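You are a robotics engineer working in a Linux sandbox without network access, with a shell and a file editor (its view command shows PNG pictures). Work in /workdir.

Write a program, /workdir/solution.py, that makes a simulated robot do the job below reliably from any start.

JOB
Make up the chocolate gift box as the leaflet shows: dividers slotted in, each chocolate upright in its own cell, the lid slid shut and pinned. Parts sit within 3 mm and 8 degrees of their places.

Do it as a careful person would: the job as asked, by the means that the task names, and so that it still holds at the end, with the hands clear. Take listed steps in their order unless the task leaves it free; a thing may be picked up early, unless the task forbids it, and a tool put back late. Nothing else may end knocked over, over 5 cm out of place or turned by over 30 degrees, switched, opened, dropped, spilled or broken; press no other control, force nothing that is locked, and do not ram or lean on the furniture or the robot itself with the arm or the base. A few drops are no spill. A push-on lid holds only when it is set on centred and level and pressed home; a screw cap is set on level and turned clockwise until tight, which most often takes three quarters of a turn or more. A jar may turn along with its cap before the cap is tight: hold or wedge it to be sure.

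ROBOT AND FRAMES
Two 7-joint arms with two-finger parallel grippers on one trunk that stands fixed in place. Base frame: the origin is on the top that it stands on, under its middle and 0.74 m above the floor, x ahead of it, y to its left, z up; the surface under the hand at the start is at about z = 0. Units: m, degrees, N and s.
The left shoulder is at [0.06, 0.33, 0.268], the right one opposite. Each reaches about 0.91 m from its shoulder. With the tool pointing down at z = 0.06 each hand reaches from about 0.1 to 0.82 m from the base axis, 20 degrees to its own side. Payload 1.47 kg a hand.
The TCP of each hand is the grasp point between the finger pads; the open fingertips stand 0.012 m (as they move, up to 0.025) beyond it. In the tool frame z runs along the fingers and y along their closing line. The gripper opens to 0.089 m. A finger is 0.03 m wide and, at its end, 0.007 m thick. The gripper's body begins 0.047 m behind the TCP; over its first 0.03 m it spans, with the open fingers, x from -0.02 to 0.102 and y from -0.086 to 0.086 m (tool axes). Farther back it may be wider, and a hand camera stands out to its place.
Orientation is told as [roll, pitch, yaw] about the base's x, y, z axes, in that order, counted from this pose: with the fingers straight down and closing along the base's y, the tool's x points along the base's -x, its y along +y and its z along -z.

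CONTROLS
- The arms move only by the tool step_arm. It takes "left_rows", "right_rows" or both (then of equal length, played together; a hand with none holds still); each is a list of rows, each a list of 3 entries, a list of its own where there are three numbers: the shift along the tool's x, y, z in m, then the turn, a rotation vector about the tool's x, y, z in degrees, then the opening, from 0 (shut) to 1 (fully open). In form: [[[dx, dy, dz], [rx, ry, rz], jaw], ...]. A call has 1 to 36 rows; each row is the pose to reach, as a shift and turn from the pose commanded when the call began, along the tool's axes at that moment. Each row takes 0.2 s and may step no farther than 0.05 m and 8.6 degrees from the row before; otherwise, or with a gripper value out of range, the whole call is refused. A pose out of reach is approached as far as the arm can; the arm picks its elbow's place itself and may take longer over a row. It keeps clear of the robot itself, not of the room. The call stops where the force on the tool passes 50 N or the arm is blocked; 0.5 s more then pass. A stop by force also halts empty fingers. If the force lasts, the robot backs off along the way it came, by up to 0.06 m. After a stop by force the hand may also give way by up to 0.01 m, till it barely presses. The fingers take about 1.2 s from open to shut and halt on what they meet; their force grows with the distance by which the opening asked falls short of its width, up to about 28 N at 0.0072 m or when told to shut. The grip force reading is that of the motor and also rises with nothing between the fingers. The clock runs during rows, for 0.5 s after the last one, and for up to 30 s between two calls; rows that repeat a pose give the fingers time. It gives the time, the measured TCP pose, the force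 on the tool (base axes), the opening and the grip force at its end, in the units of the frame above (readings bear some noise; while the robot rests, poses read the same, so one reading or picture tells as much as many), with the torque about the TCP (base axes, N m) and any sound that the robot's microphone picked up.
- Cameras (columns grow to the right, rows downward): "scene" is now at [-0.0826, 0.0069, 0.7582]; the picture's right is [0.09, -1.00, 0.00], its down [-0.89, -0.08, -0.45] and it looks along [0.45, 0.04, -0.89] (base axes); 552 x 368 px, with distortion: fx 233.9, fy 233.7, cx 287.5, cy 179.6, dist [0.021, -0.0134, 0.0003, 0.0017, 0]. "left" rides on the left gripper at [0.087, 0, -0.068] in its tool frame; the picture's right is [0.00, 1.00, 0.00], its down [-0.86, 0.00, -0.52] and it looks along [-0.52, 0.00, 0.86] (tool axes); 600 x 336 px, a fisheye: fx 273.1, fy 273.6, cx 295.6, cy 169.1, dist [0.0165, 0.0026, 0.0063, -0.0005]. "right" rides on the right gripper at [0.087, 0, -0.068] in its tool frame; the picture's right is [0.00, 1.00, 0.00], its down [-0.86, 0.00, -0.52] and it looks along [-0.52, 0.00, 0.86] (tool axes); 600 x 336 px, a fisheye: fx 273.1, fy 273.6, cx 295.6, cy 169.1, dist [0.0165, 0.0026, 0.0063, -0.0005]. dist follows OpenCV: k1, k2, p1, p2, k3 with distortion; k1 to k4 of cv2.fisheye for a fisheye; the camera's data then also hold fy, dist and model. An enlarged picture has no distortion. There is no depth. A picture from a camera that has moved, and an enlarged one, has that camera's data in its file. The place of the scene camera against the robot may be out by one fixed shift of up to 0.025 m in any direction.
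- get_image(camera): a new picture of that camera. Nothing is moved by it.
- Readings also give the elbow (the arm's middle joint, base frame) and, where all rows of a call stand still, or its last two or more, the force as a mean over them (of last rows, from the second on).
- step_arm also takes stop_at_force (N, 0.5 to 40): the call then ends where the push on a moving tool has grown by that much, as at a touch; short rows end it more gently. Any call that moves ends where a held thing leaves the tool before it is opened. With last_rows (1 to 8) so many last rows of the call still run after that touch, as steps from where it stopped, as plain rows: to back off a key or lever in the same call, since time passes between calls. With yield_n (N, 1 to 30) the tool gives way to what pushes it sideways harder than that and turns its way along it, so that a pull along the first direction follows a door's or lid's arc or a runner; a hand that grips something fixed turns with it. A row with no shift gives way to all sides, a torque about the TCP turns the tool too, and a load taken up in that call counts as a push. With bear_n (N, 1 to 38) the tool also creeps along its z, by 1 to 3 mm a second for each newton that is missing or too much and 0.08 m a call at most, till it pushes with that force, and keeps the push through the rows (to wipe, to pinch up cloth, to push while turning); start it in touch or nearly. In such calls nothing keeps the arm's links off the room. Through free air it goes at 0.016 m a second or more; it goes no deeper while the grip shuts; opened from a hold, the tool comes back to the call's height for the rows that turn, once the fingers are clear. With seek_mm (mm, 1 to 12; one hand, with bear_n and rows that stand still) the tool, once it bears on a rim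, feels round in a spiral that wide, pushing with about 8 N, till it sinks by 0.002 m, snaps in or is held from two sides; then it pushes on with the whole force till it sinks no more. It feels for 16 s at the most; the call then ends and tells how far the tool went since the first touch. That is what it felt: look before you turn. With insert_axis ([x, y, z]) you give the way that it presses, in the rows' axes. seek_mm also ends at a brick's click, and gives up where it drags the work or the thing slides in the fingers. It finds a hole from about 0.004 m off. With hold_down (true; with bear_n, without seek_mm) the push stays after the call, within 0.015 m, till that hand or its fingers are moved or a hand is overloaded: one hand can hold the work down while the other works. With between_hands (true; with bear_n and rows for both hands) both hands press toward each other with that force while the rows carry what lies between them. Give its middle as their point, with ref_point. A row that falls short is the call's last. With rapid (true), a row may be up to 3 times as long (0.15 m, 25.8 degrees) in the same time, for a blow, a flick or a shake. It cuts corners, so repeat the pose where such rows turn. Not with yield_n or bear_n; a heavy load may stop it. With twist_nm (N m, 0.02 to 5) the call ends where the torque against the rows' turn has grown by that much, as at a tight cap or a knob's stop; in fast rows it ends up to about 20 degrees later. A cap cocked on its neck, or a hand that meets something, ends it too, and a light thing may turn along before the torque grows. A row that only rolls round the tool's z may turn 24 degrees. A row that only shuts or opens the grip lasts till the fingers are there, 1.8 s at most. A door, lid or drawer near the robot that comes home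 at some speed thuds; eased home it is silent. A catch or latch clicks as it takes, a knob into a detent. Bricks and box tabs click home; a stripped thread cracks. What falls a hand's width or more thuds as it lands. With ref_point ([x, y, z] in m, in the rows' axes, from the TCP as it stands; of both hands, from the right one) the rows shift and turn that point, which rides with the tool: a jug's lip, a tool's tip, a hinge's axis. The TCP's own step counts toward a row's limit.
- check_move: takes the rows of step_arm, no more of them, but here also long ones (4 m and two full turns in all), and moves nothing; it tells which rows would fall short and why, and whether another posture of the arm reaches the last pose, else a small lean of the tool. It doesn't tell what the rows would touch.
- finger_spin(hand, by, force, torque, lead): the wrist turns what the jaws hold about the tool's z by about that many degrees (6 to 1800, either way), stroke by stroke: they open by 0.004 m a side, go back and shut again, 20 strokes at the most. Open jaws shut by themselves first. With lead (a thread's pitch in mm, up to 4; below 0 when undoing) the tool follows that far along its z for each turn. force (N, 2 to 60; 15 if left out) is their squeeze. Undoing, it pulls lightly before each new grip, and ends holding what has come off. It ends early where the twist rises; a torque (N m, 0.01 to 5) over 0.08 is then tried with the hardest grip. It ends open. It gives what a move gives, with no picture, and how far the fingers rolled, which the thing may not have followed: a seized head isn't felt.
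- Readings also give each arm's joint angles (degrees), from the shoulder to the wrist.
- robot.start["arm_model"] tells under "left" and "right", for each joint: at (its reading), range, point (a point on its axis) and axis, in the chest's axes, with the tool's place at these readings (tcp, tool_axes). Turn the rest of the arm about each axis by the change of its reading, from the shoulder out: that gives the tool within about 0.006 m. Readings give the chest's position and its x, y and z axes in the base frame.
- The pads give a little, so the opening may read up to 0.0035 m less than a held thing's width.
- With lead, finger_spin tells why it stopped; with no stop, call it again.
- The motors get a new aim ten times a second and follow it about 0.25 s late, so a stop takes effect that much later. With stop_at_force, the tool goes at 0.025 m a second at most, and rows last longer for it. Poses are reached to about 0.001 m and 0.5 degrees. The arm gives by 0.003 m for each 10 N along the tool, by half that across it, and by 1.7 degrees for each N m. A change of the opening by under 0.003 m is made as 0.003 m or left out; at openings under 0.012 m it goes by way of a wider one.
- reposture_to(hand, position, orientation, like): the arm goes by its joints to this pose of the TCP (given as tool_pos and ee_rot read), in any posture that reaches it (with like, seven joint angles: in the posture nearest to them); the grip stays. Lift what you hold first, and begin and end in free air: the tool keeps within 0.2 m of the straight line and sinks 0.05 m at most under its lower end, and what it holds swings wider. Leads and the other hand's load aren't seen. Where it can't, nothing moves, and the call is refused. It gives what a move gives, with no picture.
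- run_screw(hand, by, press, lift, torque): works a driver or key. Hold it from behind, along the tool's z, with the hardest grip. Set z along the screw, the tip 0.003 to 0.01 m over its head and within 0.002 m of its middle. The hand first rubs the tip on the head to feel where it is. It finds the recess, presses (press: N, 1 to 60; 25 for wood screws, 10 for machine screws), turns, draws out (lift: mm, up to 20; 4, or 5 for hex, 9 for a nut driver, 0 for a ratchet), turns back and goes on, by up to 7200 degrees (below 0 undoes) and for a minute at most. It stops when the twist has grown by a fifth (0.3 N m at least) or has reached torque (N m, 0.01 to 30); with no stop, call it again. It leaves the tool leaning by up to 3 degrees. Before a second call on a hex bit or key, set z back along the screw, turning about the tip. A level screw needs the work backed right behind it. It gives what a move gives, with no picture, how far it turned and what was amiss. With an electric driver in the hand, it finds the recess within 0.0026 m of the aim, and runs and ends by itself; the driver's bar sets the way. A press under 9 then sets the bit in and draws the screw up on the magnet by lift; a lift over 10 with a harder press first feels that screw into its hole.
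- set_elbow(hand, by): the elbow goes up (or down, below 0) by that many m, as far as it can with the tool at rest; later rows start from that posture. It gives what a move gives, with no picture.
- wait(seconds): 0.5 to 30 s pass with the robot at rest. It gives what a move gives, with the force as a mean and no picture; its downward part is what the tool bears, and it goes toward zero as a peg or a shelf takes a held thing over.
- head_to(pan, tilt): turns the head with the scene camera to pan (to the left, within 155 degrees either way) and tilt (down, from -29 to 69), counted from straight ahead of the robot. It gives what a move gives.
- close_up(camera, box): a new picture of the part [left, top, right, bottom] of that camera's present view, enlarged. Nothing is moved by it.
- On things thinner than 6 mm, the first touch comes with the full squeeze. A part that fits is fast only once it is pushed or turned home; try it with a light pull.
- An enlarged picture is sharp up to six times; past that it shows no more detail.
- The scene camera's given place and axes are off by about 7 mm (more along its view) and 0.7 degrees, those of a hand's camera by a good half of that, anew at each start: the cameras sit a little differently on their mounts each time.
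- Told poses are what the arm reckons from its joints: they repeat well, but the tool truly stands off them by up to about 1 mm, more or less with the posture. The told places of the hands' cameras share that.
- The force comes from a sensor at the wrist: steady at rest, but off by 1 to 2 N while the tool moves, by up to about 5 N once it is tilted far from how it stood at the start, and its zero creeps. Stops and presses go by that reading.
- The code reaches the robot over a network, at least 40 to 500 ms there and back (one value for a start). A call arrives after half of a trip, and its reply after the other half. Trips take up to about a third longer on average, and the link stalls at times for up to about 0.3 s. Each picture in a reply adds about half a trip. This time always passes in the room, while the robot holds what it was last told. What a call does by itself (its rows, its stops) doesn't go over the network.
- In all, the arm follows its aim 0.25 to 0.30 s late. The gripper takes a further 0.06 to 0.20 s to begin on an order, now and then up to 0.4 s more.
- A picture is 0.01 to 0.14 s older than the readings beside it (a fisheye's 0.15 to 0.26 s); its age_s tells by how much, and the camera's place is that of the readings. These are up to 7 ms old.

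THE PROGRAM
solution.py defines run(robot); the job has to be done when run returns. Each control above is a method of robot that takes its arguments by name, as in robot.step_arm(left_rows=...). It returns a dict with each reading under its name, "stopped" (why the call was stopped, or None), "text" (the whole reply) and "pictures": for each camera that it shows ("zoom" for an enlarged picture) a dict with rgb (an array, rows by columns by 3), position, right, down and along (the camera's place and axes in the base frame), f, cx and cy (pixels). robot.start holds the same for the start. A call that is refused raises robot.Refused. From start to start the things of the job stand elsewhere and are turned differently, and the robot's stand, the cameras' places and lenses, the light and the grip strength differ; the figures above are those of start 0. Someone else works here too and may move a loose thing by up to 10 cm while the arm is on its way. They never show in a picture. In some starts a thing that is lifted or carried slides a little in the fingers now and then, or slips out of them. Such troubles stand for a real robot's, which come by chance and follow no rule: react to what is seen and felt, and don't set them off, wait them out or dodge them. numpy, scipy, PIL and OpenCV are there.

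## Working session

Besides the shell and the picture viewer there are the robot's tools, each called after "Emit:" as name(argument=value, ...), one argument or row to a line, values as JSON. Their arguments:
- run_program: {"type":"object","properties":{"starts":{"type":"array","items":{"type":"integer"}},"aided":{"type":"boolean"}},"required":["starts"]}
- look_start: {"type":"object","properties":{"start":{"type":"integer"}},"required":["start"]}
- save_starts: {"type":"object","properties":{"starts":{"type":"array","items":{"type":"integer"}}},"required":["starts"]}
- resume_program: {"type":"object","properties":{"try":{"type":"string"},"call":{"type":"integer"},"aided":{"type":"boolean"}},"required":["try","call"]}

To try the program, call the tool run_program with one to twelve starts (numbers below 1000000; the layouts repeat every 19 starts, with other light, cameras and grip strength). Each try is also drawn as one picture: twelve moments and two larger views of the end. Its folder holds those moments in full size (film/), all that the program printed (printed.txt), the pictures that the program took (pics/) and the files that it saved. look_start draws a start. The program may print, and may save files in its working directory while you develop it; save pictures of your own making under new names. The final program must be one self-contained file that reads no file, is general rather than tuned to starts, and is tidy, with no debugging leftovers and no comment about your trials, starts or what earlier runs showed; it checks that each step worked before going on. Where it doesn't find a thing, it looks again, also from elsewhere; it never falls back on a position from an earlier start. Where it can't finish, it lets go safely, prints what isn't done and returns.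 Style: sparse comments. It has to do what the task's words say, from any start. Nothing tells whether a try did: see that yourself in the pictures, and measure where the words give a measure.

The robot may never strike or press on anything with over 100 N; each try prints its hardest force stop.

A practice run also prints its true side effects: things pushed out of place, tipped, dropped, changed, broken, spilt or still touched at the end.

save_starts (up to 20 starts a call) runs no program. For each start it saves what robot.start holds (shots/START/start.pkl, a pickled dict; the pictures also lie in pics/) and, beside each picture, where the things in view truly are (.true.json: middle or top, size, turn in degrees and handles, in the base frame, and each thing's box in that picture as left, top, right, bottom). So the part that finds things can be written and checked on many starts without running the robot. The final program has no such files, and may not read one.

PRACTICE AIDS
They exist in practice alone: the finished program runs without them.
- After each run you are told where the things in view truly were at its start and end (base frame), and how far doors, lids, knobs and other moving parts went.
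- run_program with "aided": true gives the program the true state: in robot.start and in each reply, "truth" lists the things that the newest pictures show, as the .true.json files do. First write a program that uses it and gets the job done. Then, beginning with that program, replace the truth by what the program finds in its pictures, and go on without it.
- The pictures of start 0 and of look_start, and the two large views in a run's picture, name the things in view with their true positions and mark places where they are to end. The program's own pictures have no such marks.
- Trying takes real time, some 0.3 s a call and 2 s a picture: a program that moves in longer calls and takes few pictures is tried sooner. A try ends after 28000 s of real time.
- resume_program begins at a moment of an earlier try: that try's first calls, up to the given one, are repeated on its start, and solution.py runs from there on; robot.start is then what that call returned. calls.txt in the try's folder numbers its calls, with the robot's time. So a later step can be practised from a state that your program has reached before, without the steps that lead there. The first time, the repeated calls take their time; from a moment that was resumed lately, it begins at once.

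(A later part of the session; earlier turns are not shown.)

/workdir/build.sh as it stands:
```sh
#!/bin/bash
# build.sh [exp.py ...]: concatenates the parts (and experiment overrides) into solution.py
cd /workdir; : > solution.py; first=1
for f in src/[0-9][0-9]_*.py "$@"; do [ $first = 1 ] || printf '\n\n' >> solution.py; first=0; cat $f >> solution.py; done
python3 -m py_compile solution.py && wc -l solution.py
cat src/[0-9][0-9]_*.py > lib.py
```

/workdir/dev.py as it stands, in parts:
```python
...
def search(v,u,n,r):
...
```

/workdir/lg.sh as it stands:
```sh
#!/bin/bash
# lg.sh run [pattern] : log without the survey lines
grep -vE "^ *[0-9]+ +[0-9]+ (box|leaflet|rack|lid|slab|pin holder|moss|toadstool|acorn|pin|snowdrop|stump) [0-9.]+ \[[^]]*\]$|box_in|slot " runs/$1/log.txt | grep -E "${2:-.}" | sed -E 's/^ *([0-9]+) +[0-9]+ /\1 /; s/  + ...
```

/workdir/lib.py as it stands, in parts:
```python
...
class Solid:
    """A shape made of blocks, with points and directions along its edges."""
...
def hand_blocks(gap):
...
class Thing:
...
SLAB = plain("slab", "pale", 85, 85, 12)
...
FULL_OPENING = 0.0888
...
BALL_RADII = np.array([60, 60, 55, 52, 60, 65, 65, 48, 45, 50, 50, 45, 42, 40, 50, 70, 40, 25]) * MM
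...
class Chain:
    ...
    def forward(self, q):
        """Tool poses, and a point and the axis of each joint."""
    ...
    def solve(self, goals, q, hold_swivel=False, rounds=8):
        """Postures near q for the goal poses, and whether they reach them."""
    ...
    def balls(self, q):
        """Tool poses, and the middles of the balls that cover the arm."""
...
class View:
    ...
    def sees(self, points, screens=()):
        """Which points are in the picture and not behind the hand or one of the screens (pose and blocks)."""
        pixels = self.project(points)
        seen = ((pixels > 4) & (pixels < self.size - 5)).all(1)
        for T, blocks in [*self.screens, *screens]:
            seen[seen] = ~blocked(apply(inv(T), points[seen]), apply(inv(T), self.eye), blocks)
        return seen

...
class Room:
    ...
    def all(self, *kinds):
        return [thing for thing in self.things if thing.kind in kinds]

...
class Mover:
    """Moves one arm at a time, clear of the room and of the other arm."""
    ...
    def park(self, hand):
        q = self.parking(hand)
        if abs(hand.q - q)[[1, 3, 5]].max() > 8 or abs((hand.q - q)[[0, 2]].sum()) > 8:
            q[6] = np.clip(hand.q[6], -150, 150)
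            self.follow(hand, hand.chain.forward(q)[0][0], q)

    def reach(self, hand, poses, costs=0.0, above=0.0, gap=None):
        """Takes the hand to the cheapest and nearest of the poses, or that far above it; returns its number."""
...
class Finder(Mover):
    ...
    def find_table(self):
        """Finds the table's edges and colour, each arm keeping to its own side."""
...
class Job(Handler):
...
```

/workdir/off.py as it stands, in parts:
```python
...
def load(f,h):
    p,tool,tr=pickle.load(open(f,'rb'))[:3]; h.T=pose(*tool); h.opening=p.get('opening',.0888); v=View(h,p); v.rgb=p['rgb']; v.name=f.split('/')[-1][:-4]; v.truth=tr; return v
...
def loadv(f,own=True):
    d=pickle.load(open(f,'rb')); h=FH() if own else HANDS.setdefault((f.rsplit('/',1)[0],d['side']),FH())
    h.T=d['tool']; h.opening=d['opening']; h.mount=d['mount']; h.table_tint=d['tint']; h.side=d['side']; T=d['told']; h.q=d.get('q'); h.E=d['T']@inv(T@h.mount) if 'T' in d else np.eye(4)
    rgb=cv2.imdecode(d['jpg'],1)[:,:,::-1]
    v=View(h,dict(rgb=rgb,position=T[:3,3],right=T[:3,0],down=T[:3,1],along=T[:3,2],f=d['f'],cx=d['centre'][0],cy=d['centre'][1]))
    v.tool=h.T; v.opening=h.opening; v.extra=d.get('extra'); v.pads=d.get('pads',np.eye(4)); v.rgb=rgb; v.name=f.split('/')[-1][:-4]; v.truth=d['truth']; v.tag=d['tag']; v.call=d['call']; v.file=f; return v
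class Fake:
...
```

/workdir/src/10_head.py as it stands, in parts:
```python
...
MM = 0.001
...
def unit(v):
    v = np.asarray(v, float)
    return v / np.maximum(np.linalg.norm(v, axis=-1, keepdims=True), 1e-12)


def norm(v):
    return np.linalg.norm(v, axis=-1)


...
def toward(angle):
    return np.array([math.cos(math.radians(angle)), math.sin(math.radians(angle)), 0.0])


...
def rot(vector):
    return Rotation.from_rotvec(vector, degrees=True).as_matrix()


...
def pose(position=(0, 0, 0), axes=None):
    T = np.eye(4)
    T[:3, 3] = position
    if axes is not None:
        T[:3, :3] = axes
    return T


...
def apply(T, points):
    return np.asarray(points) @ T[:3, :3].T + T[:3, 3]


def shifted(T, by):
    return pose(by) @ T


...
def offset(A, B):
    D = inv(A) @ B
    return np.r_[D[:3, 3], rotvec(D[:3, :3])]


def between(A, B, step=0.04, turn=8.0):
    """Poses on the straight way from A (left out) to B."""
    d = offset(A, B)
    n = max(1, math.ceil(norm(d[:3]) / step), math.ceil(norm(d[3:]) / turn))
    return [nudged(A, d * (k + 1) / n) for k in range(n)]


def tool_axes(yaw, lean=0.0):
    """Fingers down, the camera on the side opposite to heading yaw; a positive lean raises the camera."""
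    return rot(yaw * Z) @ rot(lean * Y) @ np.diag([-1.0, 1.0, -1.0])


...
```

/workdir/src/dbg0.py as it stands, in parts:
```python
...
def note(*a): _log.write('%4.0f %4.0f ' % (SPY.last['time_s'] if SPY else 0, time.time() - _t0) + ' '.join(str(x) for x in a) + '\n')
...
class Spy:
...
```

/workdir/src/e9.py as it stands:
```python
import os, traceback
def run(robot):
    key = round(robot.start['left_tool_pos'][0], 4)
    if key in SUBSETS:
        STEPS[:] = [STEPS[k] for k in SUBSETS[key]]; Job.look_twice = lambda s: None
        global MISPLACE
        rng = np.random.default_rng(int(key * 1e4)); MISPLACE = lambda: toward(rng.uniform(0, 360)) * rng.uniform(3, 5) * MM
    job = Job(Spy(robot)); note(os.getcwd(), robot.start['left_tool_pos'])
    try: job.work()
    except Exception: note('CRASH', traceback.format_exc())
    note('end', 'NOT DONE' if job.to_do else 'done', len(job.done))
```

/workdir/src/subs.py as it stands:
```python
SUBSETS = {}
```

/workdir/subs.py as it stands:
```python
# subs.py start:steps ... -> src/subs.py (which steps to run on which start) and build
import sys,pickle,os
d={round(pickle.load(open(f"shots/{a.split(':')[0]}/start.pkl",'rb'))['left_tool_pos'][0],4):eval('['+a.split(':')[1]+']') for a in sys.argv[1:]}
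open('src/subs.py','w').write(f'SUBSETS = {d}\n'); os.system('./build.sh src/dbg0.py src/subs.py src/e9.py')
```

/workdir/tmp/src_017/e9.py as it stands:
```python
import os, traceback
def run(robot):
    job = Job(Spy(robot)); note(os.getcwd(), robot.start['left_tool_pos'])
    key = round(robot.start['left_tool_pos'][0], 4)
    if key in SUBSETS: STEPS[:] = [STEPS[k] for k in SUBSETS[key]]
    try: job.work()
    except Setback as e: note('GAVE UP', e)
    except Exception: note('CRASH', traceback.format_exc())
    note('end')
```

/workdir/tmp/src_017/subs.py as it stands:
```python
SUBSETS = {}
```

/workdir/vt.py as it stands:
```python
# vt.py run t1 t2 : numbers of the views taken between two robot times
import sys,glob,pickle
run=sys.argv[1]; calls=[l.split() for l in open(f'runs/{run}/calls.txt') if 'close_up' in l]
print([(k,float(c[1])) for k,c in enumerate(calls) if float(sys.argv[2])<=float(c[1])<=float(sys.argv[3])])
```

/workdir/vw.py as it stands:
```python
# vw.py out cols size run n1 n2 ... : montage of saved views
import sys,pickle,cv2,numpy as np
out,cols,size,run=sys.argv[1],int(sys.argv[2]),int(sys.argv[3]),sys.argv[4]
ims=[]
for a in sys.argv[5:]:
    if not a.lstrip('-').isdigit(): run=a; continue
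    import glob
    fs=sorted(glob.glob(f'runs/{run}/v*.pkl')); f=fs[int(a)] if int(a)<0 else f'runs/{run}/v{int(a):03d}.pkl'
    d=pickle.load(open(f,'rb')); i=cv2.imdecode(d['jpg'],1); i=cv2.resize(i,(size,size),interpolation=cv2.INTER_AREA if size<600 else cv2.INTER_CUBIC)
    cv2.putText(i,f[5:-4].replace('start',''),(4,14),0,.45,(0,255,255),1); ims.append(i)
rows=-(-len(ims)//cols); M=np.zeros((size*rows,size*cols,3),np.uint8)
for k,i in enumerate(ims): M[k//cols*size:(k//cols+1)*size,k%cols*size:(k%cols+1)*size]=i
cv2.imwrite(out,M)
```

```bash
cd /workdir && tail -22 runs/018_start14/calls.txt | cut -c1-250; python3 - <<'E'
import pickle
s=pickle.load(open('shots/14/start.pkl','rb'))
print(s['arm_model']['left']['range'], s['arm_model']['left']['point'][0])
print([k for k in s])
E
cat truth.py | head -30
```

```text
845 1579.5 s reposture_to
846 1580.7 s wait
847 1580.8 s close_up
848 1585.8 s reposture_to
849 1587.0 s wait
850 1587.1 s close_up
851 1593.5 s reposture_to
852 1594.7 s wait
853 1594.8 s close_up
854 1597.0 s reposture_to
855 1598.2 s wait
856 1598.3 s close_up
857 1601.2 s step_arm
858 1605.0 s reposture_to
859 1606.2 s wait
860 1606.3 s close_up
861 1607.5 s step_arm
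862 1608.7 s step_arm
863 1610.3 s step_arm
864 1612.2 s step_arm
865 1613.8 s step_arm
866 1617.0 s reposture_to
[[-175.0, 175.0], [-116.0, 118.0], [-175.0, 175.0], [-3.0, 181.0], [-175.0, 175.0], [-95.0, 178.0], [-175.0, 175.0]] [0.06, 0.33, 0.0]
['stopped', 'text', 'time_s', 'left_tool_pos', 'left_ee_rot', 'left_wrist_force', 'left_moment', 'left_opening', 'left_grasp_force', 'left_joint angles', 'left_elbow', 'right_tool_pos', 'right_ee_rot', 'right_wrist_force', 'right_moment', 'right_opening', 'right_grasp_force', 'right_joint angles', 'right_elbow', 'chest position', 'chest axes', 'pictures', 'arm_model']
import json,numpy as np
def truth(s):
    out=[];seen=set()
    for c in ('scene','left','right'):
        for t in json.load(open(f'/workdir/shots/{s}/pics/000_{c}.true.json'))['things']:
            k=(t['name'],tuple(t['centre']))
            if k not in seen: seen.add(k); out.append(t)
    return out
if __name__=='__main__':
  for s in range(19):
    T=truth(s)
    print('==',s,len(T))
    L=[]
    for t in T:
        n=t['name']
        if 'divider' in n: continue
        ex={k:v for k,v in t.items() if k not in('name','centre','size','yaw','tilt','foot_top_z','box')}
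        c=t['centre']
        sh=n.split()[0][:5] if 'pin' not in n else 'PIN'
        L.append(f"{sh}({c[0]*1000:.0f},{c[1]*1000:.0f},{c[2]*1000:.0f})"+(f"y{t['yaw']:.0f}" if sh in('woode','slidi','PIN') or t['tilt'] else '')+(f" T{t['tilt']}" if t['tilt'] else '')+(str(ex) if ex else ''))
    print(' '.join(L))
    print('   ',' '.join(f"{t['name'][0]}({t['centre'][0]*1000:.0f},{t['centre'][1]*1000:.0f},{t['centre'][2]*1000:.0f})y{t['yaw']:.0f}T{t['tilt']}" for t in T if 'divider' in t['name']))
```

```bash
cd /workdir && cat > solution.py <<'E'
import numpy as np
from scipy.spatial.transform import Rotation
def run(robot):
    r = robot.wait(seconds=0.5)
    print(r['left_tool_pos'], r['left_ee_rot'], r['left_joint angles'])
    R = Rotation.from_euler('xyz', r['left_ee_rot'], degrees=True).as_matrix() @ np.diag([-1,1,-1.])
    d = R.T @ np.array([0,0,-1.])
    rows = [[(d*0.01*k).tolist(), [0,0,0], 0.3] for k in range(1,6)]
    c = robot.check_move(left_rows=rows)
    print({k:v for k,v in c.items() if k not in ('pictures',)})
    r = robot.step_arm(left_rows=rows[:2])
    print(r['text'][:600], r['stopped'])
    c = robot.check_move(left_rows=[[(-d*0.01*k).tolist(), [0,0,0], 0.3] for k in range(1,3)])
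    print(c['text'])
E
```

```text
(no output)
```

Emit:
resume_program(
  try="018_start14",
  call=859,
)

```text
start 14: the program ran to its end; ended at 1604 s after 4 calls; force stops 0; side effects: none; picture: runs/019_start14/film.png
truly, at the start (base frame, m): wooden chocolate box middle [0.347, 0.057, 0.023], turned -91.0 degrees; long divider middle [0.325, -0.32, 0.019], turned -110.0 degrees; long divider middle [0.364, -0.334, 0.019], turned -110.0 degrees; short divider middle [0.404, -0.348, 0.019], turned -110.0 degrees; short divider middle [0.443, -0.362, 0.019], turned -110.0 degrees; moss chocolate middle [0.309, 0.425, 0.014], turned 93.0 degrees; toadstool chocolate middle [0.469, 0.052, 0.014], turned 30.0 degrees; stump chocolate middle [0.264, 0.403, 0.012], turned 1.0 degrees; snowdrop chocolate middle [0.474, 0.166, 0.014], turned 179.0 degrees; acorn chocolate middle [0.312, 0.212, 0.027], turned -135.0 degrees; moss chocolate middle [0.462, 0.249, 0.013], turned -86.0 degrees; toadstool chocolate middle [0.37, 0.507, 0.014], turned 141.0 degrees; stump chocolate middle [0.231, 0.1, 0.012], turned -175.0 degrees; snowdrop chocolate middle [0.229, 0.233, 0.011], turned 41.0 degrees; sliding lid middle [0.392, -0.13, 0.009], turned -78.0 degrees; toadstool lock pin middle [0.185, 0.39, 0.006], turned 16.0 degrees
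truly, at the end (base frame, m): wooden chocolate box middle [0.351, 0.058, 0.023], turned -90.0 degrees; long divider middle [0.373, 0.057, 0.015], turned -90.0 degrees; long divider middle [0.329, 0.058, 0.015], turned -90.0 degrees; short divider middle [0.351, 0.034, 0.015], turned -1.0 degrees; short divider middle [0.352, 0.081, 0.015], turned 0.0 degrees; moss chocolate middle [0.309, 0.105, 0.018], turned 136.0 degrees; toadstool chocolate middle [0.308, 0.058, 0.019], turned -47.0 degrees; stump chocolate middle [0.307, 0.012, 0.017], turned -44.0 degrees; snowdrop chocolate middle [0.352, 0.104, 0.019], turned 173.0 degrees; acorn chocolate middle [0.351, 0.058, 0.02], turned -123.0 degrees; moss chocolate middle [0.351, 0.011, 0.018], turned -148.0 degrees; toadstool chocolate middle [0.395, 0.104, 0.019], turned -23.0 degrees; stump chocolate middle [0.395, 0.058, 0.017], turned 153.0 degrees; snowdrop chocolate middle [0.395, 0.011, 0.019], turned -137.0 degrees; sliding lid middle [0.352, 0.056, 0.046], turned -90.0 degrees; toadstool lock pin middle [0.185, 0.39, 0.006], turned 16.0 degrees
[0.191, 0.37, 0.0806] [0.0, 42.7, -72.7] [28.5, -29.5, 2.3, 175.3, -27.9, 70.6, 155.6]
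{'stopped': None, 'text': "left hand would fall short: row 2, 3, 4, 5 (row 2: the arm would meet the robot's body; short by 0.005 m and 0.0 degrees; no clear posture reaches the last pose from here; it does with the tool turned by [-3.0, 11.0, 10.0] degrees about the base axes)", 'left hand would fall short': "row 2, 3, 4, 5 (row 2: the arm would meet the robot's body; short by 0.005 m and 0.0 degrees; no clear posture reaches the last pose from here; it does with the tool turned by [-3.0, 11.0, 10.0] degrees about the base axes)"}
time_s: 1603.8
left_tool_pos: [0.1911, 0.3695, 0.0661]
left_ee_rot: [-0.1, 42.8, -72.8]
left_wrist_force: [-0.7, 0.0, 0.5]
left_moment: [-0.09, -0.08, -0.07]
left_opening: 0.0265
left_grasp_force: 0.1
left_joint angles: [27.5, -24.7, 2.5, 175.5, -29.4, 66.2, 157.8]
left_elbow: [-0.008, 0.3632, 0.5562]
left hand out of reach, approached as far as the arm can: row 2 (row 2: the arm would meet the robot's body; short by 0.005 m and 0.0 degrees)
right_tool_pos: [0.3565, -0.3824, 0.3266]
right_ee_rot: [-0.1, 0.0, 20.8]
right_wrist_force: [-0.4, 0.1, 0.5]
right_moment: [-0.02, -0.08, 0.01]
right_ope None
every row is in reach
```

```bash
cd /workdir && python3 subs.py >/dev/null && python3 - <<'E'
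from off import *
m=Mover(Fake(14)); h=m.left
for q in ([27.5,-24.7,2.5,175.5,-29.4,66.2,157.8],[28.5, -29.5, 2.3, 175.3, -27.9, 70.6, 155.6]):
    T,b=h.chain.balls(np.array(q)); b=b[0]
    g=norm(b[6:,None]-b[None,:4])-BALL_RADII[6:,None]-BALL_RADII[:4]
    print((g*1e3).round().T); print((norm((b-h.chain.shoulder)[:,:2])-BALL_RADII)[6:]*1e3-57, b[6:,2]*1e3, b[:4]*1e3)
E
grep -h REFUSED runs/01[678]_*/log.txt | sed -E 's/.*nothing moved//' | cut -c1-110 | sort | uniq | head -60
```

```text
[[126.  90.  79.  81.  52. 113. 100.  95.  88.  83. 141.  81.]
 [155.  97. 100. 100.  61. 115. 108. 110. 109. 109. 170. 125.]
 [ 89.  54. 110. 145. 113. 184. 187. 196. 199. 201. 262. 200.]
 [  3.  52. 138. 194. 178. 257. 262. 271. 274. 273. 330. 254.]]
[-17.93 -32.69  46.36  79.4   52.97 114.72  94.93  76.57  49.6   16.17  39.92  56.05] [496.78 451.92 377.37 307.53 294.77 245.58 212.61 179.65 146.68 110.05  69.76 175.32] [[ 60.   330.1  267.9 ]
 [ 32.29 276.88 267.9 ]
 [ -4.77 296.17 358.75]
 [-10.42 366.75 440.52]]
[[127.  90.  79.  81.  53. 111.  96.  88.  79.  72. 129.  73.]
 [155.  98. 100. 101.  62. 114. 105. 105. 102. 100. 160. 120.]
 [ 90.  54. 110. 145. 114. 184. 184. 190. 192. 191. 250. 191.]
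 [  3.  52. 138. 194. 179. 257. 259. 265. 265. 262. 317. 243.]]
[ -9.58 -47.99  36.87  75.52  51.   114.06  94.39  76.16  49.32  16.04  39.93  55.91] [492.88 457.85 389.15 322.97 308.96 260.72 227.68 194.65 161.61 124.9   84.53 190.03] [[ 60.   330.1  267.9 ]
 [ 31.37 277.37 267.9 ]
 [-11.9  300.86 354.94]
 [-22.21 374.74 433.27]]
 left [ 0.14 -0.16  0.08] [ 80.27  17.48  -0.   120.12   0.    42.41 -29.77]
 left [ 0.14 -0.16  0.08] [ 80.28  17.46  -0.   120.15   0.    42.4  150.24]
 left [ 0.14 -0.16  0.08] [ 80.64  17.29  -0.   120.4    0.    42.32  -9.39]
 left [ 0.14 -0.16  0.08] [ 81.03  17.3   -0.   120.39   0.    42.32  11.  ]
 left [ 0.15 -0.17  0.08] [ 79.7   18.84  -0.   118.09   0.    43.07  89.67]
 left [ 0.15 -0.17  0.08] [ 79.71  18.86  -0.   118.06   0.    43.08 -90.32]
 left [ 0.15 -0.17  0.08] [ 79.77  18.3   -0.   118.91   0.    42.8  109.74]
 left [ 0.15 -0.17  0.08] [ 79.77  18.32  -0.   118.87   0.    42.81 -70.26]
 left [ 0.15 -0.17  0.08] [ 79.96  17.84  -0.   119.59   0.    42.58 -50.07]
 left [ 0.15 -0.17  0.08] [ 79.97  17.82  -0.   119.62   0.    42.57 129.94]
 left [ 0.15 -0.18  0.08] [  79.78   19.41   -0.    117.24    0.     43.35 -110.25]
 left [ 0.15 -0.18  0.08] [  79.98   19.89   -0.    116.52    0.     43.6  -130.06]
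 left [ 0.15 -0.18  0.08] [  80.27   20.24   -0.    115.98    0.     43.78 -149.76]
 left [ 0.15 -0.18  0.08] [ 79.47  19.5    0.   117.06  -0.    43.43 -30.55]
 left [ 0.15 -0.18  0.08] [ 79.65  19.37   0.   117.25  -0.    43.37 -20.37]
 left [ 0.15 -0.18  0.08] [ 79.69  19.59   0.   117.12  -0.    43.28 -20.33]
 left [ 0.15 -0.18  0.08] [ 79.7   19.58   0.   117.13  -0.    43.28 159.68]
 left [ 0.15 -0.18  0.08] [ 79.77  19.39  -0.   117.27   0.    43.35  69.74]
 left [ 0.15 -0.18  0.08] [ 79.85  19.29   0.   117.36  -0.    43.33 -10.17]
 left [ 0.15 -0.18  0.08] [ 79.96  19.88  -0.   116.54   0.    43.59  49.93]
 left [ 0.15 -0.18  0.08] [ 80.25  20.24  -0.   115.99   0.    43.78  30.22]
 left [ 0.16 -0.09  0.11] [ 79.25  20.38   0.   109.43  -4.53  73.78  -8.6 ]
 left [ 0.16 -0.09  0.11] [ 79.31  20.01   0.   109.97  -4.51  73.61  -8.53]
 left [ 0.16 -0.18  0.08] [ 78.97  20.38   0.   115.73  -0.    43.88 108.95]
 left [ 0.16 -0.18  0.08] [ 78.97  20.39   0.   115.7   -0.    43.89 -71.05]
 left [ 0.16 -0.18  0.08] [ 79.05  20.11   0.   116.13  -0.    43.75 119.03]
 left [ 0.16 -0.18  0.08] [ 79.05  20.13   0.   116.11  -0.    43.75 -60.97]
 left [ 0.16 -0.18  0.08] [ 79.12  20.29   0.   116.06  -0.    43.64 119.1 ]
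 left [ 0.16 -0.18  0.08] [ 79.12  20.31   0.   116.04  -0.    43.65 -60.9 ]
 left [ 0.16 -0.18  0.08] [ 79.16  19.88   0.   116.48  -0.    43.63 -50.85]
 left [ 0.16 -0.18  0.08] [ 79.17  19.87   0.   116.5   -0.    43.62 129.15]
 left [ 0.16 -0.18  0.08] [ 79.3   19.67   0.   116.8   -0.    43.52 -40.71]
 left [ 0.16 -0.18  0.08] [ 79.36  19.86   0.   116.71  -0.    43.42 139.35]
 left [ 0.16 -0.18  0.08] [ 79.36  19.87   0.   116.69  -0.    43.43 -40.66]
 left [-0.01 -0.11  0.2 ] [  85.46    4.87    0.    119.21   31.2    70.36 -124.04]
 left [-0.02 -0.1   0.25] [  61.72   11.29   30.    103.2    16.76   88.99 -136.27]
 left [0.14 0.26 0.08] [ 65.26 -55.79 -49.36 175.7  -28.98  77.13  39.41]
 left [0.15 0.26 0.08] [  13.58  -38.43   -0.11  175.36   12.09   71.36 -163.25]
 left [0.15 0.26 0.08] [  13.6   -38.35   -0.11  175.29   12.1    71.34 -163.24]
 left [0.15 0.26 0.08] [  13.62  -38.34   -0.11  175.33   12.11   71.29 -163.24]
 left [0.15 0.26 0.08] [  40.36  -39.54  -26.58  174.99   -5.41   69.82 -153.42]
 left [0.15 0.26 0.08] [  40.36  -39.8   -26.56  174.61   -5.42   70.44 -153.36]
 left [0.15 0.26 0.08] [  40.4   -39.72  -26.57  174.54   -5.4    70.42 -153.36]
 left [0.15 0.26 0.08] [  40.42  -38.21  -26.72  174.15   -5.26   69.4  -153.99]
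 left [0.15 0.26 0.08] [  40.42  -39.14  -26.63  174.03   -5.33   70.39 -153.63]
 left [0.15 0.26 0.08] [  40.45  -39.05  -26.64  174.     -5.31   70.32 -153.64]
 left [0.15 0.26 0.08] [  40.46  -38.13  -26.73  174.09   -5.23   69.38 -154.  ]
 left [0.15 0.26 0.08] [  40.46  -39.06  -26.64  173.96   -5.3    70.38 -153.64]
 left [0.15 0.26 0.08] [  41.48  -31.36  -27.96  170.97   -2.2    70.61 -157.32]
 left [0.15 0.26 0.08] [  46.31  -37.22  -26.89  172.77   -7.17   70.69 -157.41]
 left [0.15 0.26 0.08] [  46.34  -37.13  -26.89  172.75   -7.15   70.63 -157.43]
 left [0.15 0.26 0.08] [  46.34  -37.15  -26.89  172.71   -7.14   70.68 -157.42]
 left [0.15 0.26 0.08] [  63.35  -31.81  -53.53  167.07  -10.87   72.74 -149.86]
 left [0.15 0.26 0.08] [  9.4  -31.92  -0.4  173.23  14.07  71.78  15.73]
 left [0.15 0.26 0.08] [ 13.59 -38.45  -0.11 175.36  12.09  71.37  16.76]
 left [0.15 0.26 0.08] [ 13.61 -38.36  -0.11 175.3   12.1   71.35  16.77]
 left [0.15 0.26 0.08] [ 13.62 -38.35  -0.11 175.33  12.11  71.3   16.77]
 left [0.15 0.26 0.08] [ 17.57 -26.87  -0.35 170.32  10.26  70.59  10.93]
 left [0.15 0.26 0.08] [ 17.58 -26.81  -0.35 170.26  10.27  70.6   10.94]
 left [0.15 0.26 0.08] [ 17.74 -28.27  -0.33 170.77  10.32  71.5   11.23]
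```

```bash
cd /workdir && python3 truth.py | grep -v '^    ' | paste - - | cut -c1-330
```

```text
== 0 16	woode(369,66,23)y-88 moss(476,228,13) toads(429,286,26) stump(292,454,12) snowd(225,79,14) acorn(408,434,15) moss(368,498,13) toads(257,186,14) stump(185,134,12) snowd(212,-68,14) slidi(338,-130,9)y-96 PIN(114,201,6)y9 T78
== 1 16	woode(331,-38,23)y-93 moss(275,324,13) toads(308,391,14) stump(363,409,12) snowd(475,126,14) acorn(459,34,15) moss(197,209,25) toads(206,-42,14) stump(325,100,24) snowd(148,108,11)y63 T121 slidi(251,-250,9)y-82 PIN(452,184,6)y-147 T78
== 2 16	woode(289,-95,23)y-93 moss(203,310,13) toads(204,149,26) stump(191,57,12) snowd(424,-112,14) acorn(296,42,18)y146 T26 moss(330,336,13) toads(293,217,26) stump(383,233,13)y97 T94 snowd(415,82,11)y99 T121 slidi(322,-292,9)y-96 PIN(469,207,6)y124 T78
== 3 16	woode(348,58,23)y-93 moss(459,245,13) toads(326,334,26) stump(303,213,24) snowd(456,178,14) acorn(461,84,15) moss(145,262,13) toads(266,432,14) stump(232,386,12) snowd(225,129,14) slidi(293,-131,9)y-84 PIN(461,309,7)y-9 T78
== 4 16	woode(185,-104,23)y-88 moss(257,198,13) toads(60,-80,14) stump(305,-23,12) snowd(320,50,11)y-46 T121 acorn(77,46,13)y-85 T108 moss(206,153,25) toads(82,95,13)y-83 T95 stump(116,237,12) snowd(68,-204,14) slidi(228,-306,9)y-89 PIN(16,189,6)y-143 T78
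== 5 16	woode(283,-75,23)y-85 moss(399,242,13) toads(410,180,14) stump(187,190,12) snowd(403,19,11)y48 T121 acorn(157,-28,15) moss(355,191,25) toads(347,364,14) stump(407,-172,12) snowd(151,-186,14) slidi(295,-260,9)y-93 PIN(117,223,6)y-79 T78
== 6 16	woode(365,-25,23)y-94 moss(404,331,13) toads(245,220,14) stump(235,29,12) snowd(361,235,26) acorn(308,242,27) moss(245,102,13) toads(461,100,14) stump(380,409,12) snowd(473,266,14) slidi(243,-205,9)y-89 PIN(302,387,6)y107 T78
== 7 16	woode(368,-41,23)y-91 moss(240,119,13) toads(463,243,14) stump(199,276,12) snowd(425,292,14) acorn(218,25,15) moss(445,346,13) toads(384,397,14) stump(253,361,12) snowd(470,75,14) slidi(394,-241,9)y-68 PIN(357,300,6)y76 T78
== 8 16	woode(373,-45,23)y-90 moss(309,131,25) toads(476,168,14) stump(357,402,12) snowd(474,83,14) acorn(205,-63,15) moss(322,219,25) toads(279,350,14) stump(468,296,12) snowd(238,250,14) slidi(335,-225,9)y-90 PIN(400,374,30)y-16 T6
== 9 16	woode(348,-26,23)y-90 moss(455,181,15)y31 T15 toads(324,421,14) stump(237,-75,12) snowd(461,-64,14) acorn(214,278,15) moss(331,94,25) toads(412,344,14) stump(461,-137,12) snowd(204,-11,14) slidi(298,-222,9)y24 PIN(163,231,6)y-173 T78
== 10 16	woode(348,-26,23)y-90 moss(460,122,13) toads(422,327,14) stump(453,-25,12) snowd(488,230,14) acorn(285,383,15) moss(466,27,13) toads(405,68,13)y-175 T95 stump(357,267,24) snowd(221,266,14) slidi(397,-244,9)y-87 PIN(211,-33,6)y-145 T78
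== 11 16	woode(278,-129,23)y-98 moss(238,313,13) toads(348,54,14) stump(271,132,24) snowd(126,178,14) acorn(101,-92,15) moss(141,-174,13) toads(318,-33,13)y-4 T95 stump(363,198,12) snowd(191,150,26) slidi(242,-328,9)y-97 PIN(324,358,6)y-151 T78
== 12 16	woode(354,-27,23)y-88 moss(282,355,13) toads(296,187,26) stump(384,103,24) snowd(478,-111,14) acorn(476,266,15) moss(238,1,13) toads(359,268,26) stump(237,198,12) snowd(458,178,14) slidi(346,-209,9)y-93 PIN(435,343,6)y-38 T78
== 13 16	woode(301,-231,23)y-90 moss(214,49,25) toads(350,190,14) stump(418,-103,12) snowd(169,-311,14) acorn(144,-243,15) moss(417,129,13) toads(209,139,14) stump(418,0,12) snowd(368,36,26) slidi(317,-422,9)y-99 PIN(267,195,6)y49 T78
== 14 16	woode(347,57,23)y-91 moss(309,425,14)y93 T148 toads(469,52,14) stump(264,403,12) snowd(474,166,14) acorn(312,212,27) moss(462,249,13) toads(370,507,14) stump(231,100,12) snowd(229,233,11)y41 T121 slidi(392,-130,9)y-78 PIN(185,390,6)y16 T78
== 15 16	woode(344,-32,23)y-83 moss(360,244,25) toads(398,400,14) stump(200,100,12) snowd(344,409,14) acorn(225,-82,15) moss(203,284,13)y157 T180 toads(473,55,14) stump(416,149,17)y138 T28 snowd(190,28,14) slidi(392,-223,9)y-94 PIN(554,317,6)y-4 T78
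== 16 16	woode(345,-33,23)y-87 moss(463,121,13) toads(172,201,14) stump(427,316,12) snowd(255,70,11)y169 T121 acorn(463,-110,15) moss(210,30,13) toads(232,307,13)y-123 T126 stump(500,259,12) snowd(392,213,11)y48 T121 slidi(271,-234,9)y-89 PIN(246,347,6)y42 T78
== 17 16	woode(322,-25,23)y-68 moss(248,165,15)y15 T16 toads(465,207,13)y87 T95 stump(240,114,12) snowd(473,98,14) acorn(258,344,15) moss(369,185,25) toads(291,409,14) stump(415,340,12) snowd(483,273,14) slidi(348,-223,9)y-90 PIN(474,43,6)y-37 T78
== 18 16	woode(298,-226,23)y-90 moss(340,208,13) toads(184,-211,14) stump(263,-48,24) snowd(408,-203,14) acorn(203,-73,27) moss(213,128,13) toads(404,109,14) stump(410,47,12) snowd(415,-309,14) slidi(262,-405,9)y-89 PIN(153,132,6)y-75 T78
```

```bash
cd /workdir && ./lg.sh 018_start23 'inspect acorn|SETBACK' | head; python3 vt.py 018_start23 940 985
```

```text
969 inspect acorn [79.29 45.86 13.7 ] tilt 110 share 0.67 lead 0.21
979 inspect acorn [79.44 45.86 13.84] tilt 110 share 0.70 lead 0.33
979 SETBACK there is no room for the fingers beside the acorn
1124 inspect acorn [80.47 45.84 13.97] tilt 112 share 0.72 lead 0.46
1124 SETBACK there is no room for the fingers beside the acorn
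1212 inspect acorn [79.28 45.82 13.55] tilt 109 share 0.65 lead 0.10
1221 inspect acorn [79.56 45.9 13.67] tilt 110 share 0.73 lead 0.37
1221 SETBACK there is no room for the fingers beside the acorn
1385 inspect acorn [80.12 46.02 13.98] tilt 110 share 0.71 lead 0.25
1385 SETBACK there is no room for the fingers beside the acorn
[(101, 948.6), (102, 954.9), (103, 964.8), (104, 969.3), (105, 979.0)]
```

```bash
cd /workdir && python3 vw.py tmp/m.png 3 480 018_start23 103 104 105
```

```text
(no output)
```

View /workdir/tmp/m.png

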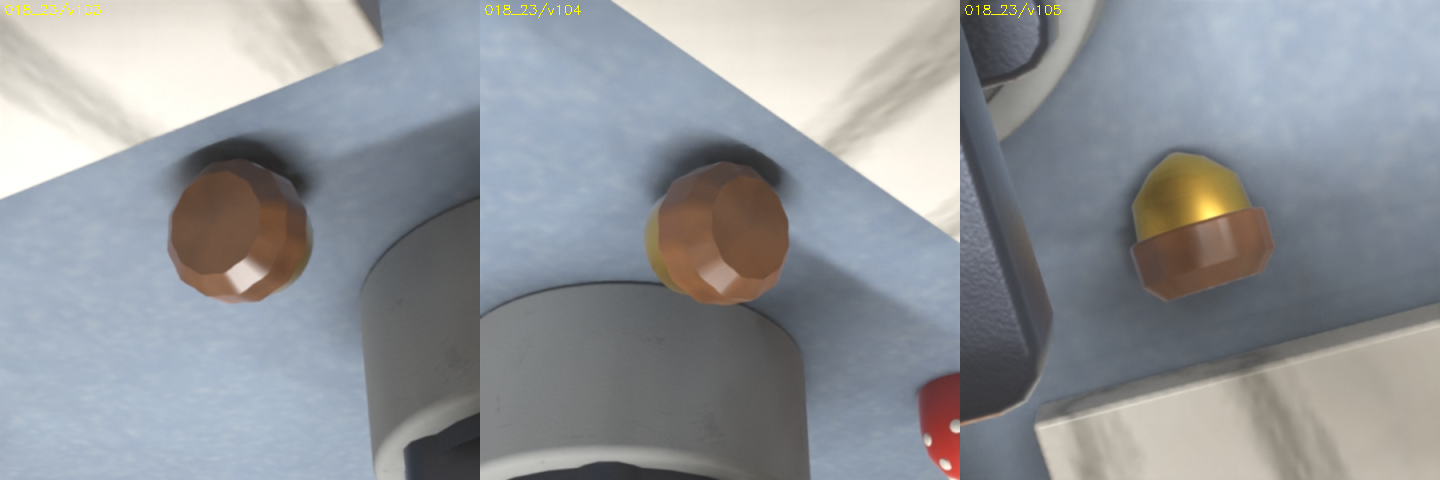

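```bash
cd /workdir && cat > src/e10.py <<'E'
def run(robot):
    job = Job(Spy(robot)); h = job.left
    job.find_table(); job.room.things = [Thing(SLAB, pose((0.5, 0.5, 0)))]
    job.park(job.right)
    rng = np.random.default_rng(int(robot.start['left_tool_pos'][0] * 1e4)); out = []
    for what in ('mast', 'base'):
        for yaw in range(0, 360, 45):
            home = pose((0.27, 0.14, 0.2), tool_axes(yaw)) if what == 'mast' else pose((0.33, 0.25, 0.2), tool_axes(yaw))
            try: job.reach(h, [home], gap=0.038)
            except Setback: continue
            for _ in range(22):
                R = tool_axes(yaw + rng.uniform(-22, 22), rng.uniform(-40, 60)) @ rot(rng.normal(0, 15) * X)
                a = rng.uniform(10, 100) if what == 'mast' else rng.uniform(-100, 30)
                z = rng.uniform(0.02, 0.07)
                c = np.array([0.03, 0, z]) if what == 'mast' else np.array([0.06, 0.33, z])
                A, B = pose(c + 0.27 * toward(a if what == 'base' else min(a, 35)), R), pose(c + 0.2 * toward(a), R)
                C = pose(c + 0.02 * toward(a), R)
                path = [A, B] + [pose(B[:3, 3] + (C - B)[:3, 3] * k / 18, R) for k in range(1, 19)]
                rows = [[d[:3].tolist(), d[3:].tolist(), 0.038 / FULL_OPENING] for d in (offset(h.aim, T) for T in path)]
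                try: t = robot.check_move(left_rows=rows)['text']
                except robot.Refused as e: t = 'REFUSED ' + str(e)
                out.append((what, path, t, h.q)); note(what, t[:130])
            pickle.dump(out, open('out.pkl', 'wb'))
E
./build.sh src/dbg0.py src/e10.py
```

```text
1831 solution.py
```

Emit:
run_program(
  starts=[4,14],
)

```text
start 4: the program ran to its end; ended at 111 s after 380 calls; force stops 0; side effects: none; picture: runs/020_start4/film.png
truly, at the start (base frame, m): wooden chocolate box middle [0.185, -0.104, 0.023], turned -88.0 degrees; long divider middle [0.116, -0.513, 0.019], turned -103.0 degrees; long divider middle [0.157, -0.522, 0.019], turned -103.0 degrees; short divider middle [0.198, -0.532, 0.019], turned -103.0 degrees; short divider middle [0.239, -0.541, 0.019], turned -103.0 degrees; moss chocolate middle [0.257, 0.198, 0.013], turned 136.0 degrees; toadstool chocolate middle [0.06, -0.08, 0.014], turned -132.0 degrees; stump chocolate middle [0.305, -0.023, 0.012], turned -11.0 degrees; snowdrop chocolate middle [0.32, 0.05, 0.011], turned -46.0 degrees; acorn chocolate middle [0.077, 0.046, 0.013], turned -85.0 degrees; moss chocolate middle [0.206, 0.153, 0.025], turned 111.0 degrees; toadstool chocolate middle [0.082, 0.095, 0.013], turned -83.0 degrees; stump chocolate middle [0.116, 0.237, 0.012], turned 151.0 degrees; snowdrop chocolate middle [0.068, -0.204, 0.014], turned 30.0 degrees; sliding lid middle [0.228, -0.306, 0.009], turned -89.0 degrees; toadstool lock pin middle [0.016, 0.189, 0.006], turned -143.0 degrees
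truly, at the end (base frame, m): wooden chocolate box middle [0.185, -0.104, 0.023], turned -88.0 degrees; long divider middle [0.116, -0.513, 0.019], turned -103.0 degrees; long divider middle [0.157, -0.522, 0.019], turned -103.0 degrees; short divider middle [0.198, -0.532, 0.019], turned -103.0 degrees; short divider middle [0.239, -0.541, 0.019], turned -103.0 degrees; moss chocolate middle [0.257, 0.198, 0.013], turned 136.0 degrees; toadstool chocolate middle [0.06, -0.08, 0.014], turned -132.0 degrees; stump chocolate middle [0.305, -0.023, 0.012], turned -11.0 degrees; snowdrop chocolate middle [0.32, 0.05, 0.011], turned -46.0 degrees; acorn chocolate middle [0.077, 0.046, 0.013], turned -85.0 degrees; moss chocolate middle [0.206, 0.153, 0.025], turned 111.0 degrees; toadstool chocolate middle [0.082, 0.095, 0.013], turned -83.0 degrees; stump chocolate middle [0.116, 0.237, 0.012], turned 151.0 degrees; snowdrop chocolate middle [0.068, -0.204, 0.014], turned 30.0 degrees; sliding lid middle [0.228, -0.306, 0.009], turned -89.0 degrees; toadstool lock pin middle [0.016, 0.189, 0.006], turned -143.0 degrees

start 14: the program ran to its end; ended at 101 s after 380 calls; force stops 0; side effects: none; picture: runs/020_start14/film.png
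truly, at the start (base frame, m): wooden chocolate box middle [0.347, 0.057, 0.023], turned -91.0 degrees; long divider middle [0.325, -0.32, 0.019], turned -110.0 degrees; long divider middle [0.364, -0.334, 0.019], turned -110.0 degrees; short divider middle [0.404, -0.348, 0.019], turned -110.0 degrees; short divider middle [0.443, -0.362, 0.019], turned -110.0 degrees; moss chocolate middle [0.309, 0.425, 0.014], turned 93.0 degrees; toadstool chocolate middle [0.469, 0.052, 0.014], turned 30.0 degrees; stump chocolate middle [0.264, 0.403, 0.012], turned 1.0 degrees; snowdrop chocolate middle [0.474, 0.166, 0.014], turned 179.0 degrees; acorn chocolate middle [0.312, 0.212, 0.027], turned -135.0 degrees; moss chocolate middle [0.462, 0.249, 0.013], turned -86.0 degrees; toadstool chocolate middle [0.37, 0.507, 0.014], turned 141.0 degrees; stump chocolate middle [0.231, 0.1, 0.012], turned -175.0 degrees; snowdrop chocolate middle [0.229, 0.233, 0.011], turned 41.0 degrees; sliding lid middle [0.392, -0.13, 0.009], turned -78.0 degrees; toadstool lock pin middle [0.185, 0.39, 0.006], turned 16.0 degrees
truly, at the end (base frame, m): wooden chocolate box middle [0.347, 0.057, 0.023], turned -91.0 degrees; long divider middle [0.325, -0.32, 0.019], turned -110.0 degrees; long divider middle [0.364, -0.334, 0.019], turned -110.0 degrees; short divider middle [0.404, -0.348, 0.019], turned -110.0 degrees; short divider middle [0.443, -0.362, 0.019], turned -110.0 degrees; moss chocolate middle [0.31, 0.425, 0.014], turned 93.0 degrees; toadstool chocolate middle [0.469, 0.052, 0.014], turned 30.0 degrees; stump chocolate middle [0.264, 0.403, 0.012], turned 1.0 degrees; snowdrop chocolate middle [0.474, 0.166, 0.014], turned 179.0 degrees; acorn chocolate middle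 [0.312, 0.212, 0.027], turned -135.0 degrees; moss chocolate middle [0.462, 0.249, 0.013], turned -86.0 degrees; toadstool chocolate middle [0.37, 0.507, 0.014], turned 141.0 degrees; stump chocolate middle [0.231, 0.1, 0.012], turned -175.0 degrees; snowdrop chocolate middle [0.229, 0.233, 0.011], turned 41.0 degrees; sliding lid middle [0.392, -0.13, 0.009], turned -78.0 degrees; toadstool lock pin middle [0.185, 0.39, 0.006], turned 16.0 degrees
```

```bash
cd /workdir && cat > tmp/a.py <<'E'
from off import *
import re,collections
m=Mover(Fake(14)); h=m.left
D=pickle.load(open('runs/020_start4/out.pkl','rb'))+pickle.load(open('runs/020_start14/out.pkl','rb'))
S=[];C=collections.Counter()
for what,path,t,q in D:
    r=re.search(r'\(row (\d+): ([^;]*); short by ([\d.]+) m and ([\d.]+)',t)
    if not r: C[t[:50]]+=1; continue
    k=int(r[1]); C[what,r[2],k>2]+=1
    if k>2 and 'body' in r[2]:
        d=unit((path[k-1]-path[k-2])[:3,3]); T=shifted(path[k-1],-d*float(r[3]))
        qq=q
        for P in between(h.chain.forward(q)[0][0],path[0])+path[1:k-1]+[T]: qq=h.chain.solve(P,qq)[0][0]
        S.append((what,T,qq,float(r[3]),'another' in t))
print(C); pickle.dump(S,open('tmp/self.pkl','wb'))
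print(collections.Counter(s[3] for s in S)); print([t for _,_,t,_ in D if 'another' in t][:2])
pts=Solid(hand_blocks(0.038),4*MM).points
for what,T,q,_,an in S[::6]:
    P=apply(T,pts); b=h.chain.balls(q)[1][0]
    if what=='base':
        r=norm((P-h.chain.shoulder)[:,:2]); k=r.argmin(); g=norm(b[7:14,None]-b[None,:3])-BALL_RADII[7:14,None]-BALL_RADII[:3]
        rr=norm((b-h.chain.shoulder)[9:14,:2])-BALL_RADII[9:14]
        print(what,'%.0f'%(r[k]*1e3),'z %.0f'%(P[k,2]*1e3),(pts[k]*1e3).round(),'ball %.0f'%(g.min()*1e3),'wrist r %.0f'%(rr.min()*1e3),an)
E
PYTHONPATH=. python3 tmp/a.py
```

```text
Traceback (most recent call last):
  File "/workdir/tmp/a.py", line 1, in <module>
    from off import *
  File "/workdir/off.py", line 1, in <module>
    from lib import *
  File "/workdir/lib.py", line 10, in <module>
    import cv2
ModuleNotFoundError: No module named 'cv2'
```

```bash
cd /workdir && echo $PYTHONPATH; python3 - < tmp/a.py
```

```text
Counter({('mast', "the arm would meet the robot's body", True): 218, ('base', "the arm would meet the robot's body", True): 162, ('base', "the arm would meet the robot's body", False): 93, ('mast', "the arm would meet the robot's body", False): 73, ('mast', 'joint 4 at its end (1 is at the shoulder)', False): 47, ('base', 'joint 4 at its end (1 is at the shoulder)', False): 38, ('base', 'joint 4 at its end (1 is at the shoulder)', True): 27, ('base', 'joint 2, 4 at its end (1 is at the shoulder)', True): 13, ('base', 'joint 2, 4 at its end (1 is at the shoulder)', False): 9, ('mast', 'joint 4, 7 at its end (1 is at the shoulder)', False): 6, ('mast', 'joint 1 at its end (1 is at the shoulder)', True): 4, ('base', 'joint 4, 7 at its end (1 is at the shoulder)', True): 3, ('mast', 'joint 2, 4 at its end (1 is at the shoulder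)', False): 2, ('base', 'joint 7 at its end (1 is at the shoulder)', False): 2, ('base', 'joint 4, 7 at its end (1 is at the shoulder)', False): 2, ('mast', 'joint 4 at its end (1 is at the shoulder)', True): 1, ('mast', 'joint 1 at its end (1 is at the shoulder)', False): 1, ('base', 'joint 1, 7 at its end (1 is at the shoulder)', True): 1, ('base', 'joint 1, 4 at its end (1 is at the shoulder)', True): 1, ('base', 'joint 2, 4, 7 at its end (1 is at the shoulder)', False): 1})
Counter({0.01: 55, 0.009: 52, 0.011: 46, 0.006: 45, 0.005: 38, 0.004: 36, 0.012: 34, 0.007: 33, 0.008: 27, 0.013: 13, 0.003: 1})
[]
base 73 z 70 [  9.  63. -34.] ball 31 wrist r 100 False
base 69 z 138 [103. -14. -59.] ball 5 wrist r 52 False
base 85 z 48 [ 15. -20.  24.] ball 126 wrist r 207 False
base 78 z 56 [ -7.  63. -32.] ball 114 wrist r 167 False
base 81 z 113 [ -9.  63. -63.] ball -4 wrist r 55 False
base 65 z 43 [-14.  49. -20.] ball -9 wrist r 104 False
base 79 z 80 [ -9.  63. -75.] ball -4 wrist r 47 False
base 121 z 100 [ -9. -63. -75.] ball -39 wrist r 56 False
base 71 z 107 [  9. -63. -50.] ball -18 wrist r 87 False
base 84 z 93 [ -9. -63. -50.] ball 3 wrist r 89 False
base 89 z 59 [  9. -63. -34.] ball 34 wrist r 124 False
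base 83 z 43 [ 15. -25.  24.] ball 88 wrist r 184 False
base 84 z 44 [ 15. -25.  24.] ball 79 wrist r 181 False
base 72 z 110 [103. -12. -57.] ball 45 wrist r 104 False
base 62 z 110 [103.  14. -59.] ball 30 wrist r 90 False
base 69 z 127 [103.   8. -57.] ball 43 wrist r 99 False
base 64 z 102 [ -7.  63. -32.] ball -3 wrist r 76 False
base 69 z 151 [103.  14. -90.] ball 14 wrist r 73 False
base 82 z 110 [  7.  63. -32.] ball 81 wrist r 145 False
base 80 z 81 [ -9.  63. -34.] ball 39 wrist r 96 False
base 82 z 28 [-15. -20.  24.] ball 80 wrist r 181 False
base 104 z 159 [ -34.   44. -150.] ball -52 wrist r -0 False
base 92 z 89 [ -7. -63. -77.] ball -31 wrist r 55 False
base 85 z 63 [-15. -25.  24.] ball 81 wrist r 145 False
base 90 z 90 [ -9. -63. -71.] ball 6 wrist r 65 False
base 80 z 70 [ 15. -25.  24.] ball 81 wrist r 194 False
base 70 z 146 [103.  14. -59.] ball 54 wrist r 141 False
base 78 z 99 [  9. -63. -34.] ball 0 wrist r 53 False
```

```bash
cd /workdir && cat > tmp/a.py <<'E'
from off import *
m=Mover(Fake(14)); h=m.left
S=pickle.load(open('tmp/self.pkl','rb'))
pts=Solid(hand_blocks(0.038),4*MM).points; cam=pts[:,0]>0.06
zs=[(0,.03),(.03,.06),(.06,.09),(.09,.12),(.12,.15),(.15,.22)]
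ims=[]
for z0,z1 in zs:
    im=np.full((400,440,3),255,np.uint8)
    px=lambda P:np.int32(np.c_[(P[:,0]+.04)*2000,(0.16-P[:,1])*2000])
    for what,T,q,_,an in S:
        if what!='mast': continue
        P=apply(T,pts); k=(P[:,2]>z0)&(P[:,2]<z1)
        for p,c in zip(px(P[k]),cam[k]): cv2.circle(im,tuple(p),1,(0,0,255) if c else (0,0,0),-1)
    for x in range(-40,181,20): cv2.line(im,(2*(x+40),0),(2*(x+40),400),(200,200,0) if x%100 else (255,0,0)); cv2.line(im,(0,2*(160-x)),(440,2*(160-x)),(200,200,0) if x%100 else (255,0,0))
    cv2.putText(im,f'{z0}-{z1}',(5,390),0,.6,(0,150,0),2); ims.append(im)
cv2.imwrite('tmp/m.png',np.vstack([np.hstack(ims[:3]),np.hstack(ims[3:])]))
E
python3 tmp/a.py
```

```text
(no output)
```

View /workdir/tmp/m.png

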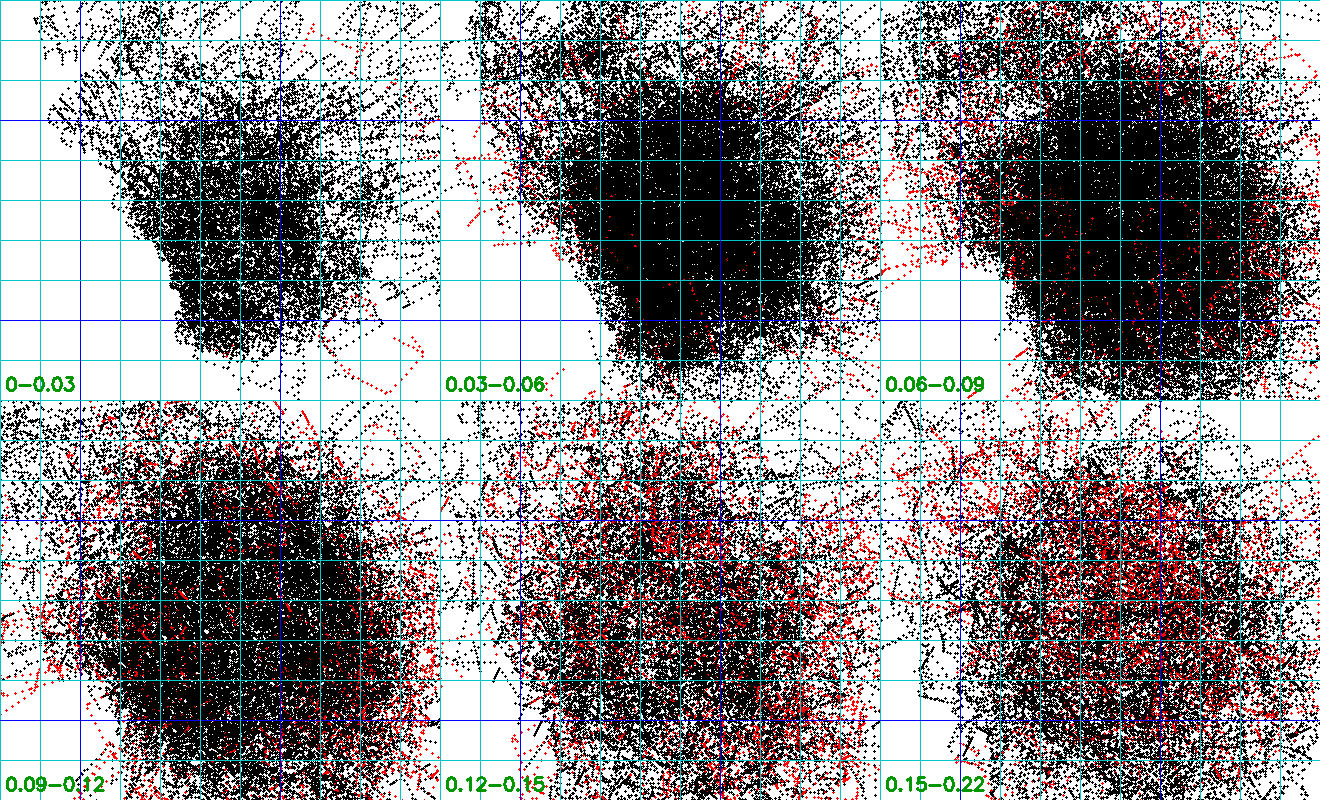

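```bash
cd /workdir && cat > tmp/a.py <<'E'
from off import *
out=[]
for f in sorted(glob.glob('runs/018_start23/v*.pkl'))[:130]:
    v=loadv(f)
    P=np.array([[0.07,0,0.1],[0,0,0.06],[0,0,0.12]])
    if v.sees(P).all(): print(v.name,(v.eye*1e3).round(),round(v.f),end=' | ')
E
python3 tmp/a.py; ls runs/018_start23/film
```

```text
v007 [239.   0. 460.] 398 | v125 [188. -47. 460.] 398 | 00_0s.png
01_44s.png
02_112s.png
03_172s.png
04_278s.png
05_381s.png
06_583s.png
07_804s.png
08_996s.png
09_1166s.png
10_1442s.png
11_1632s.png
```

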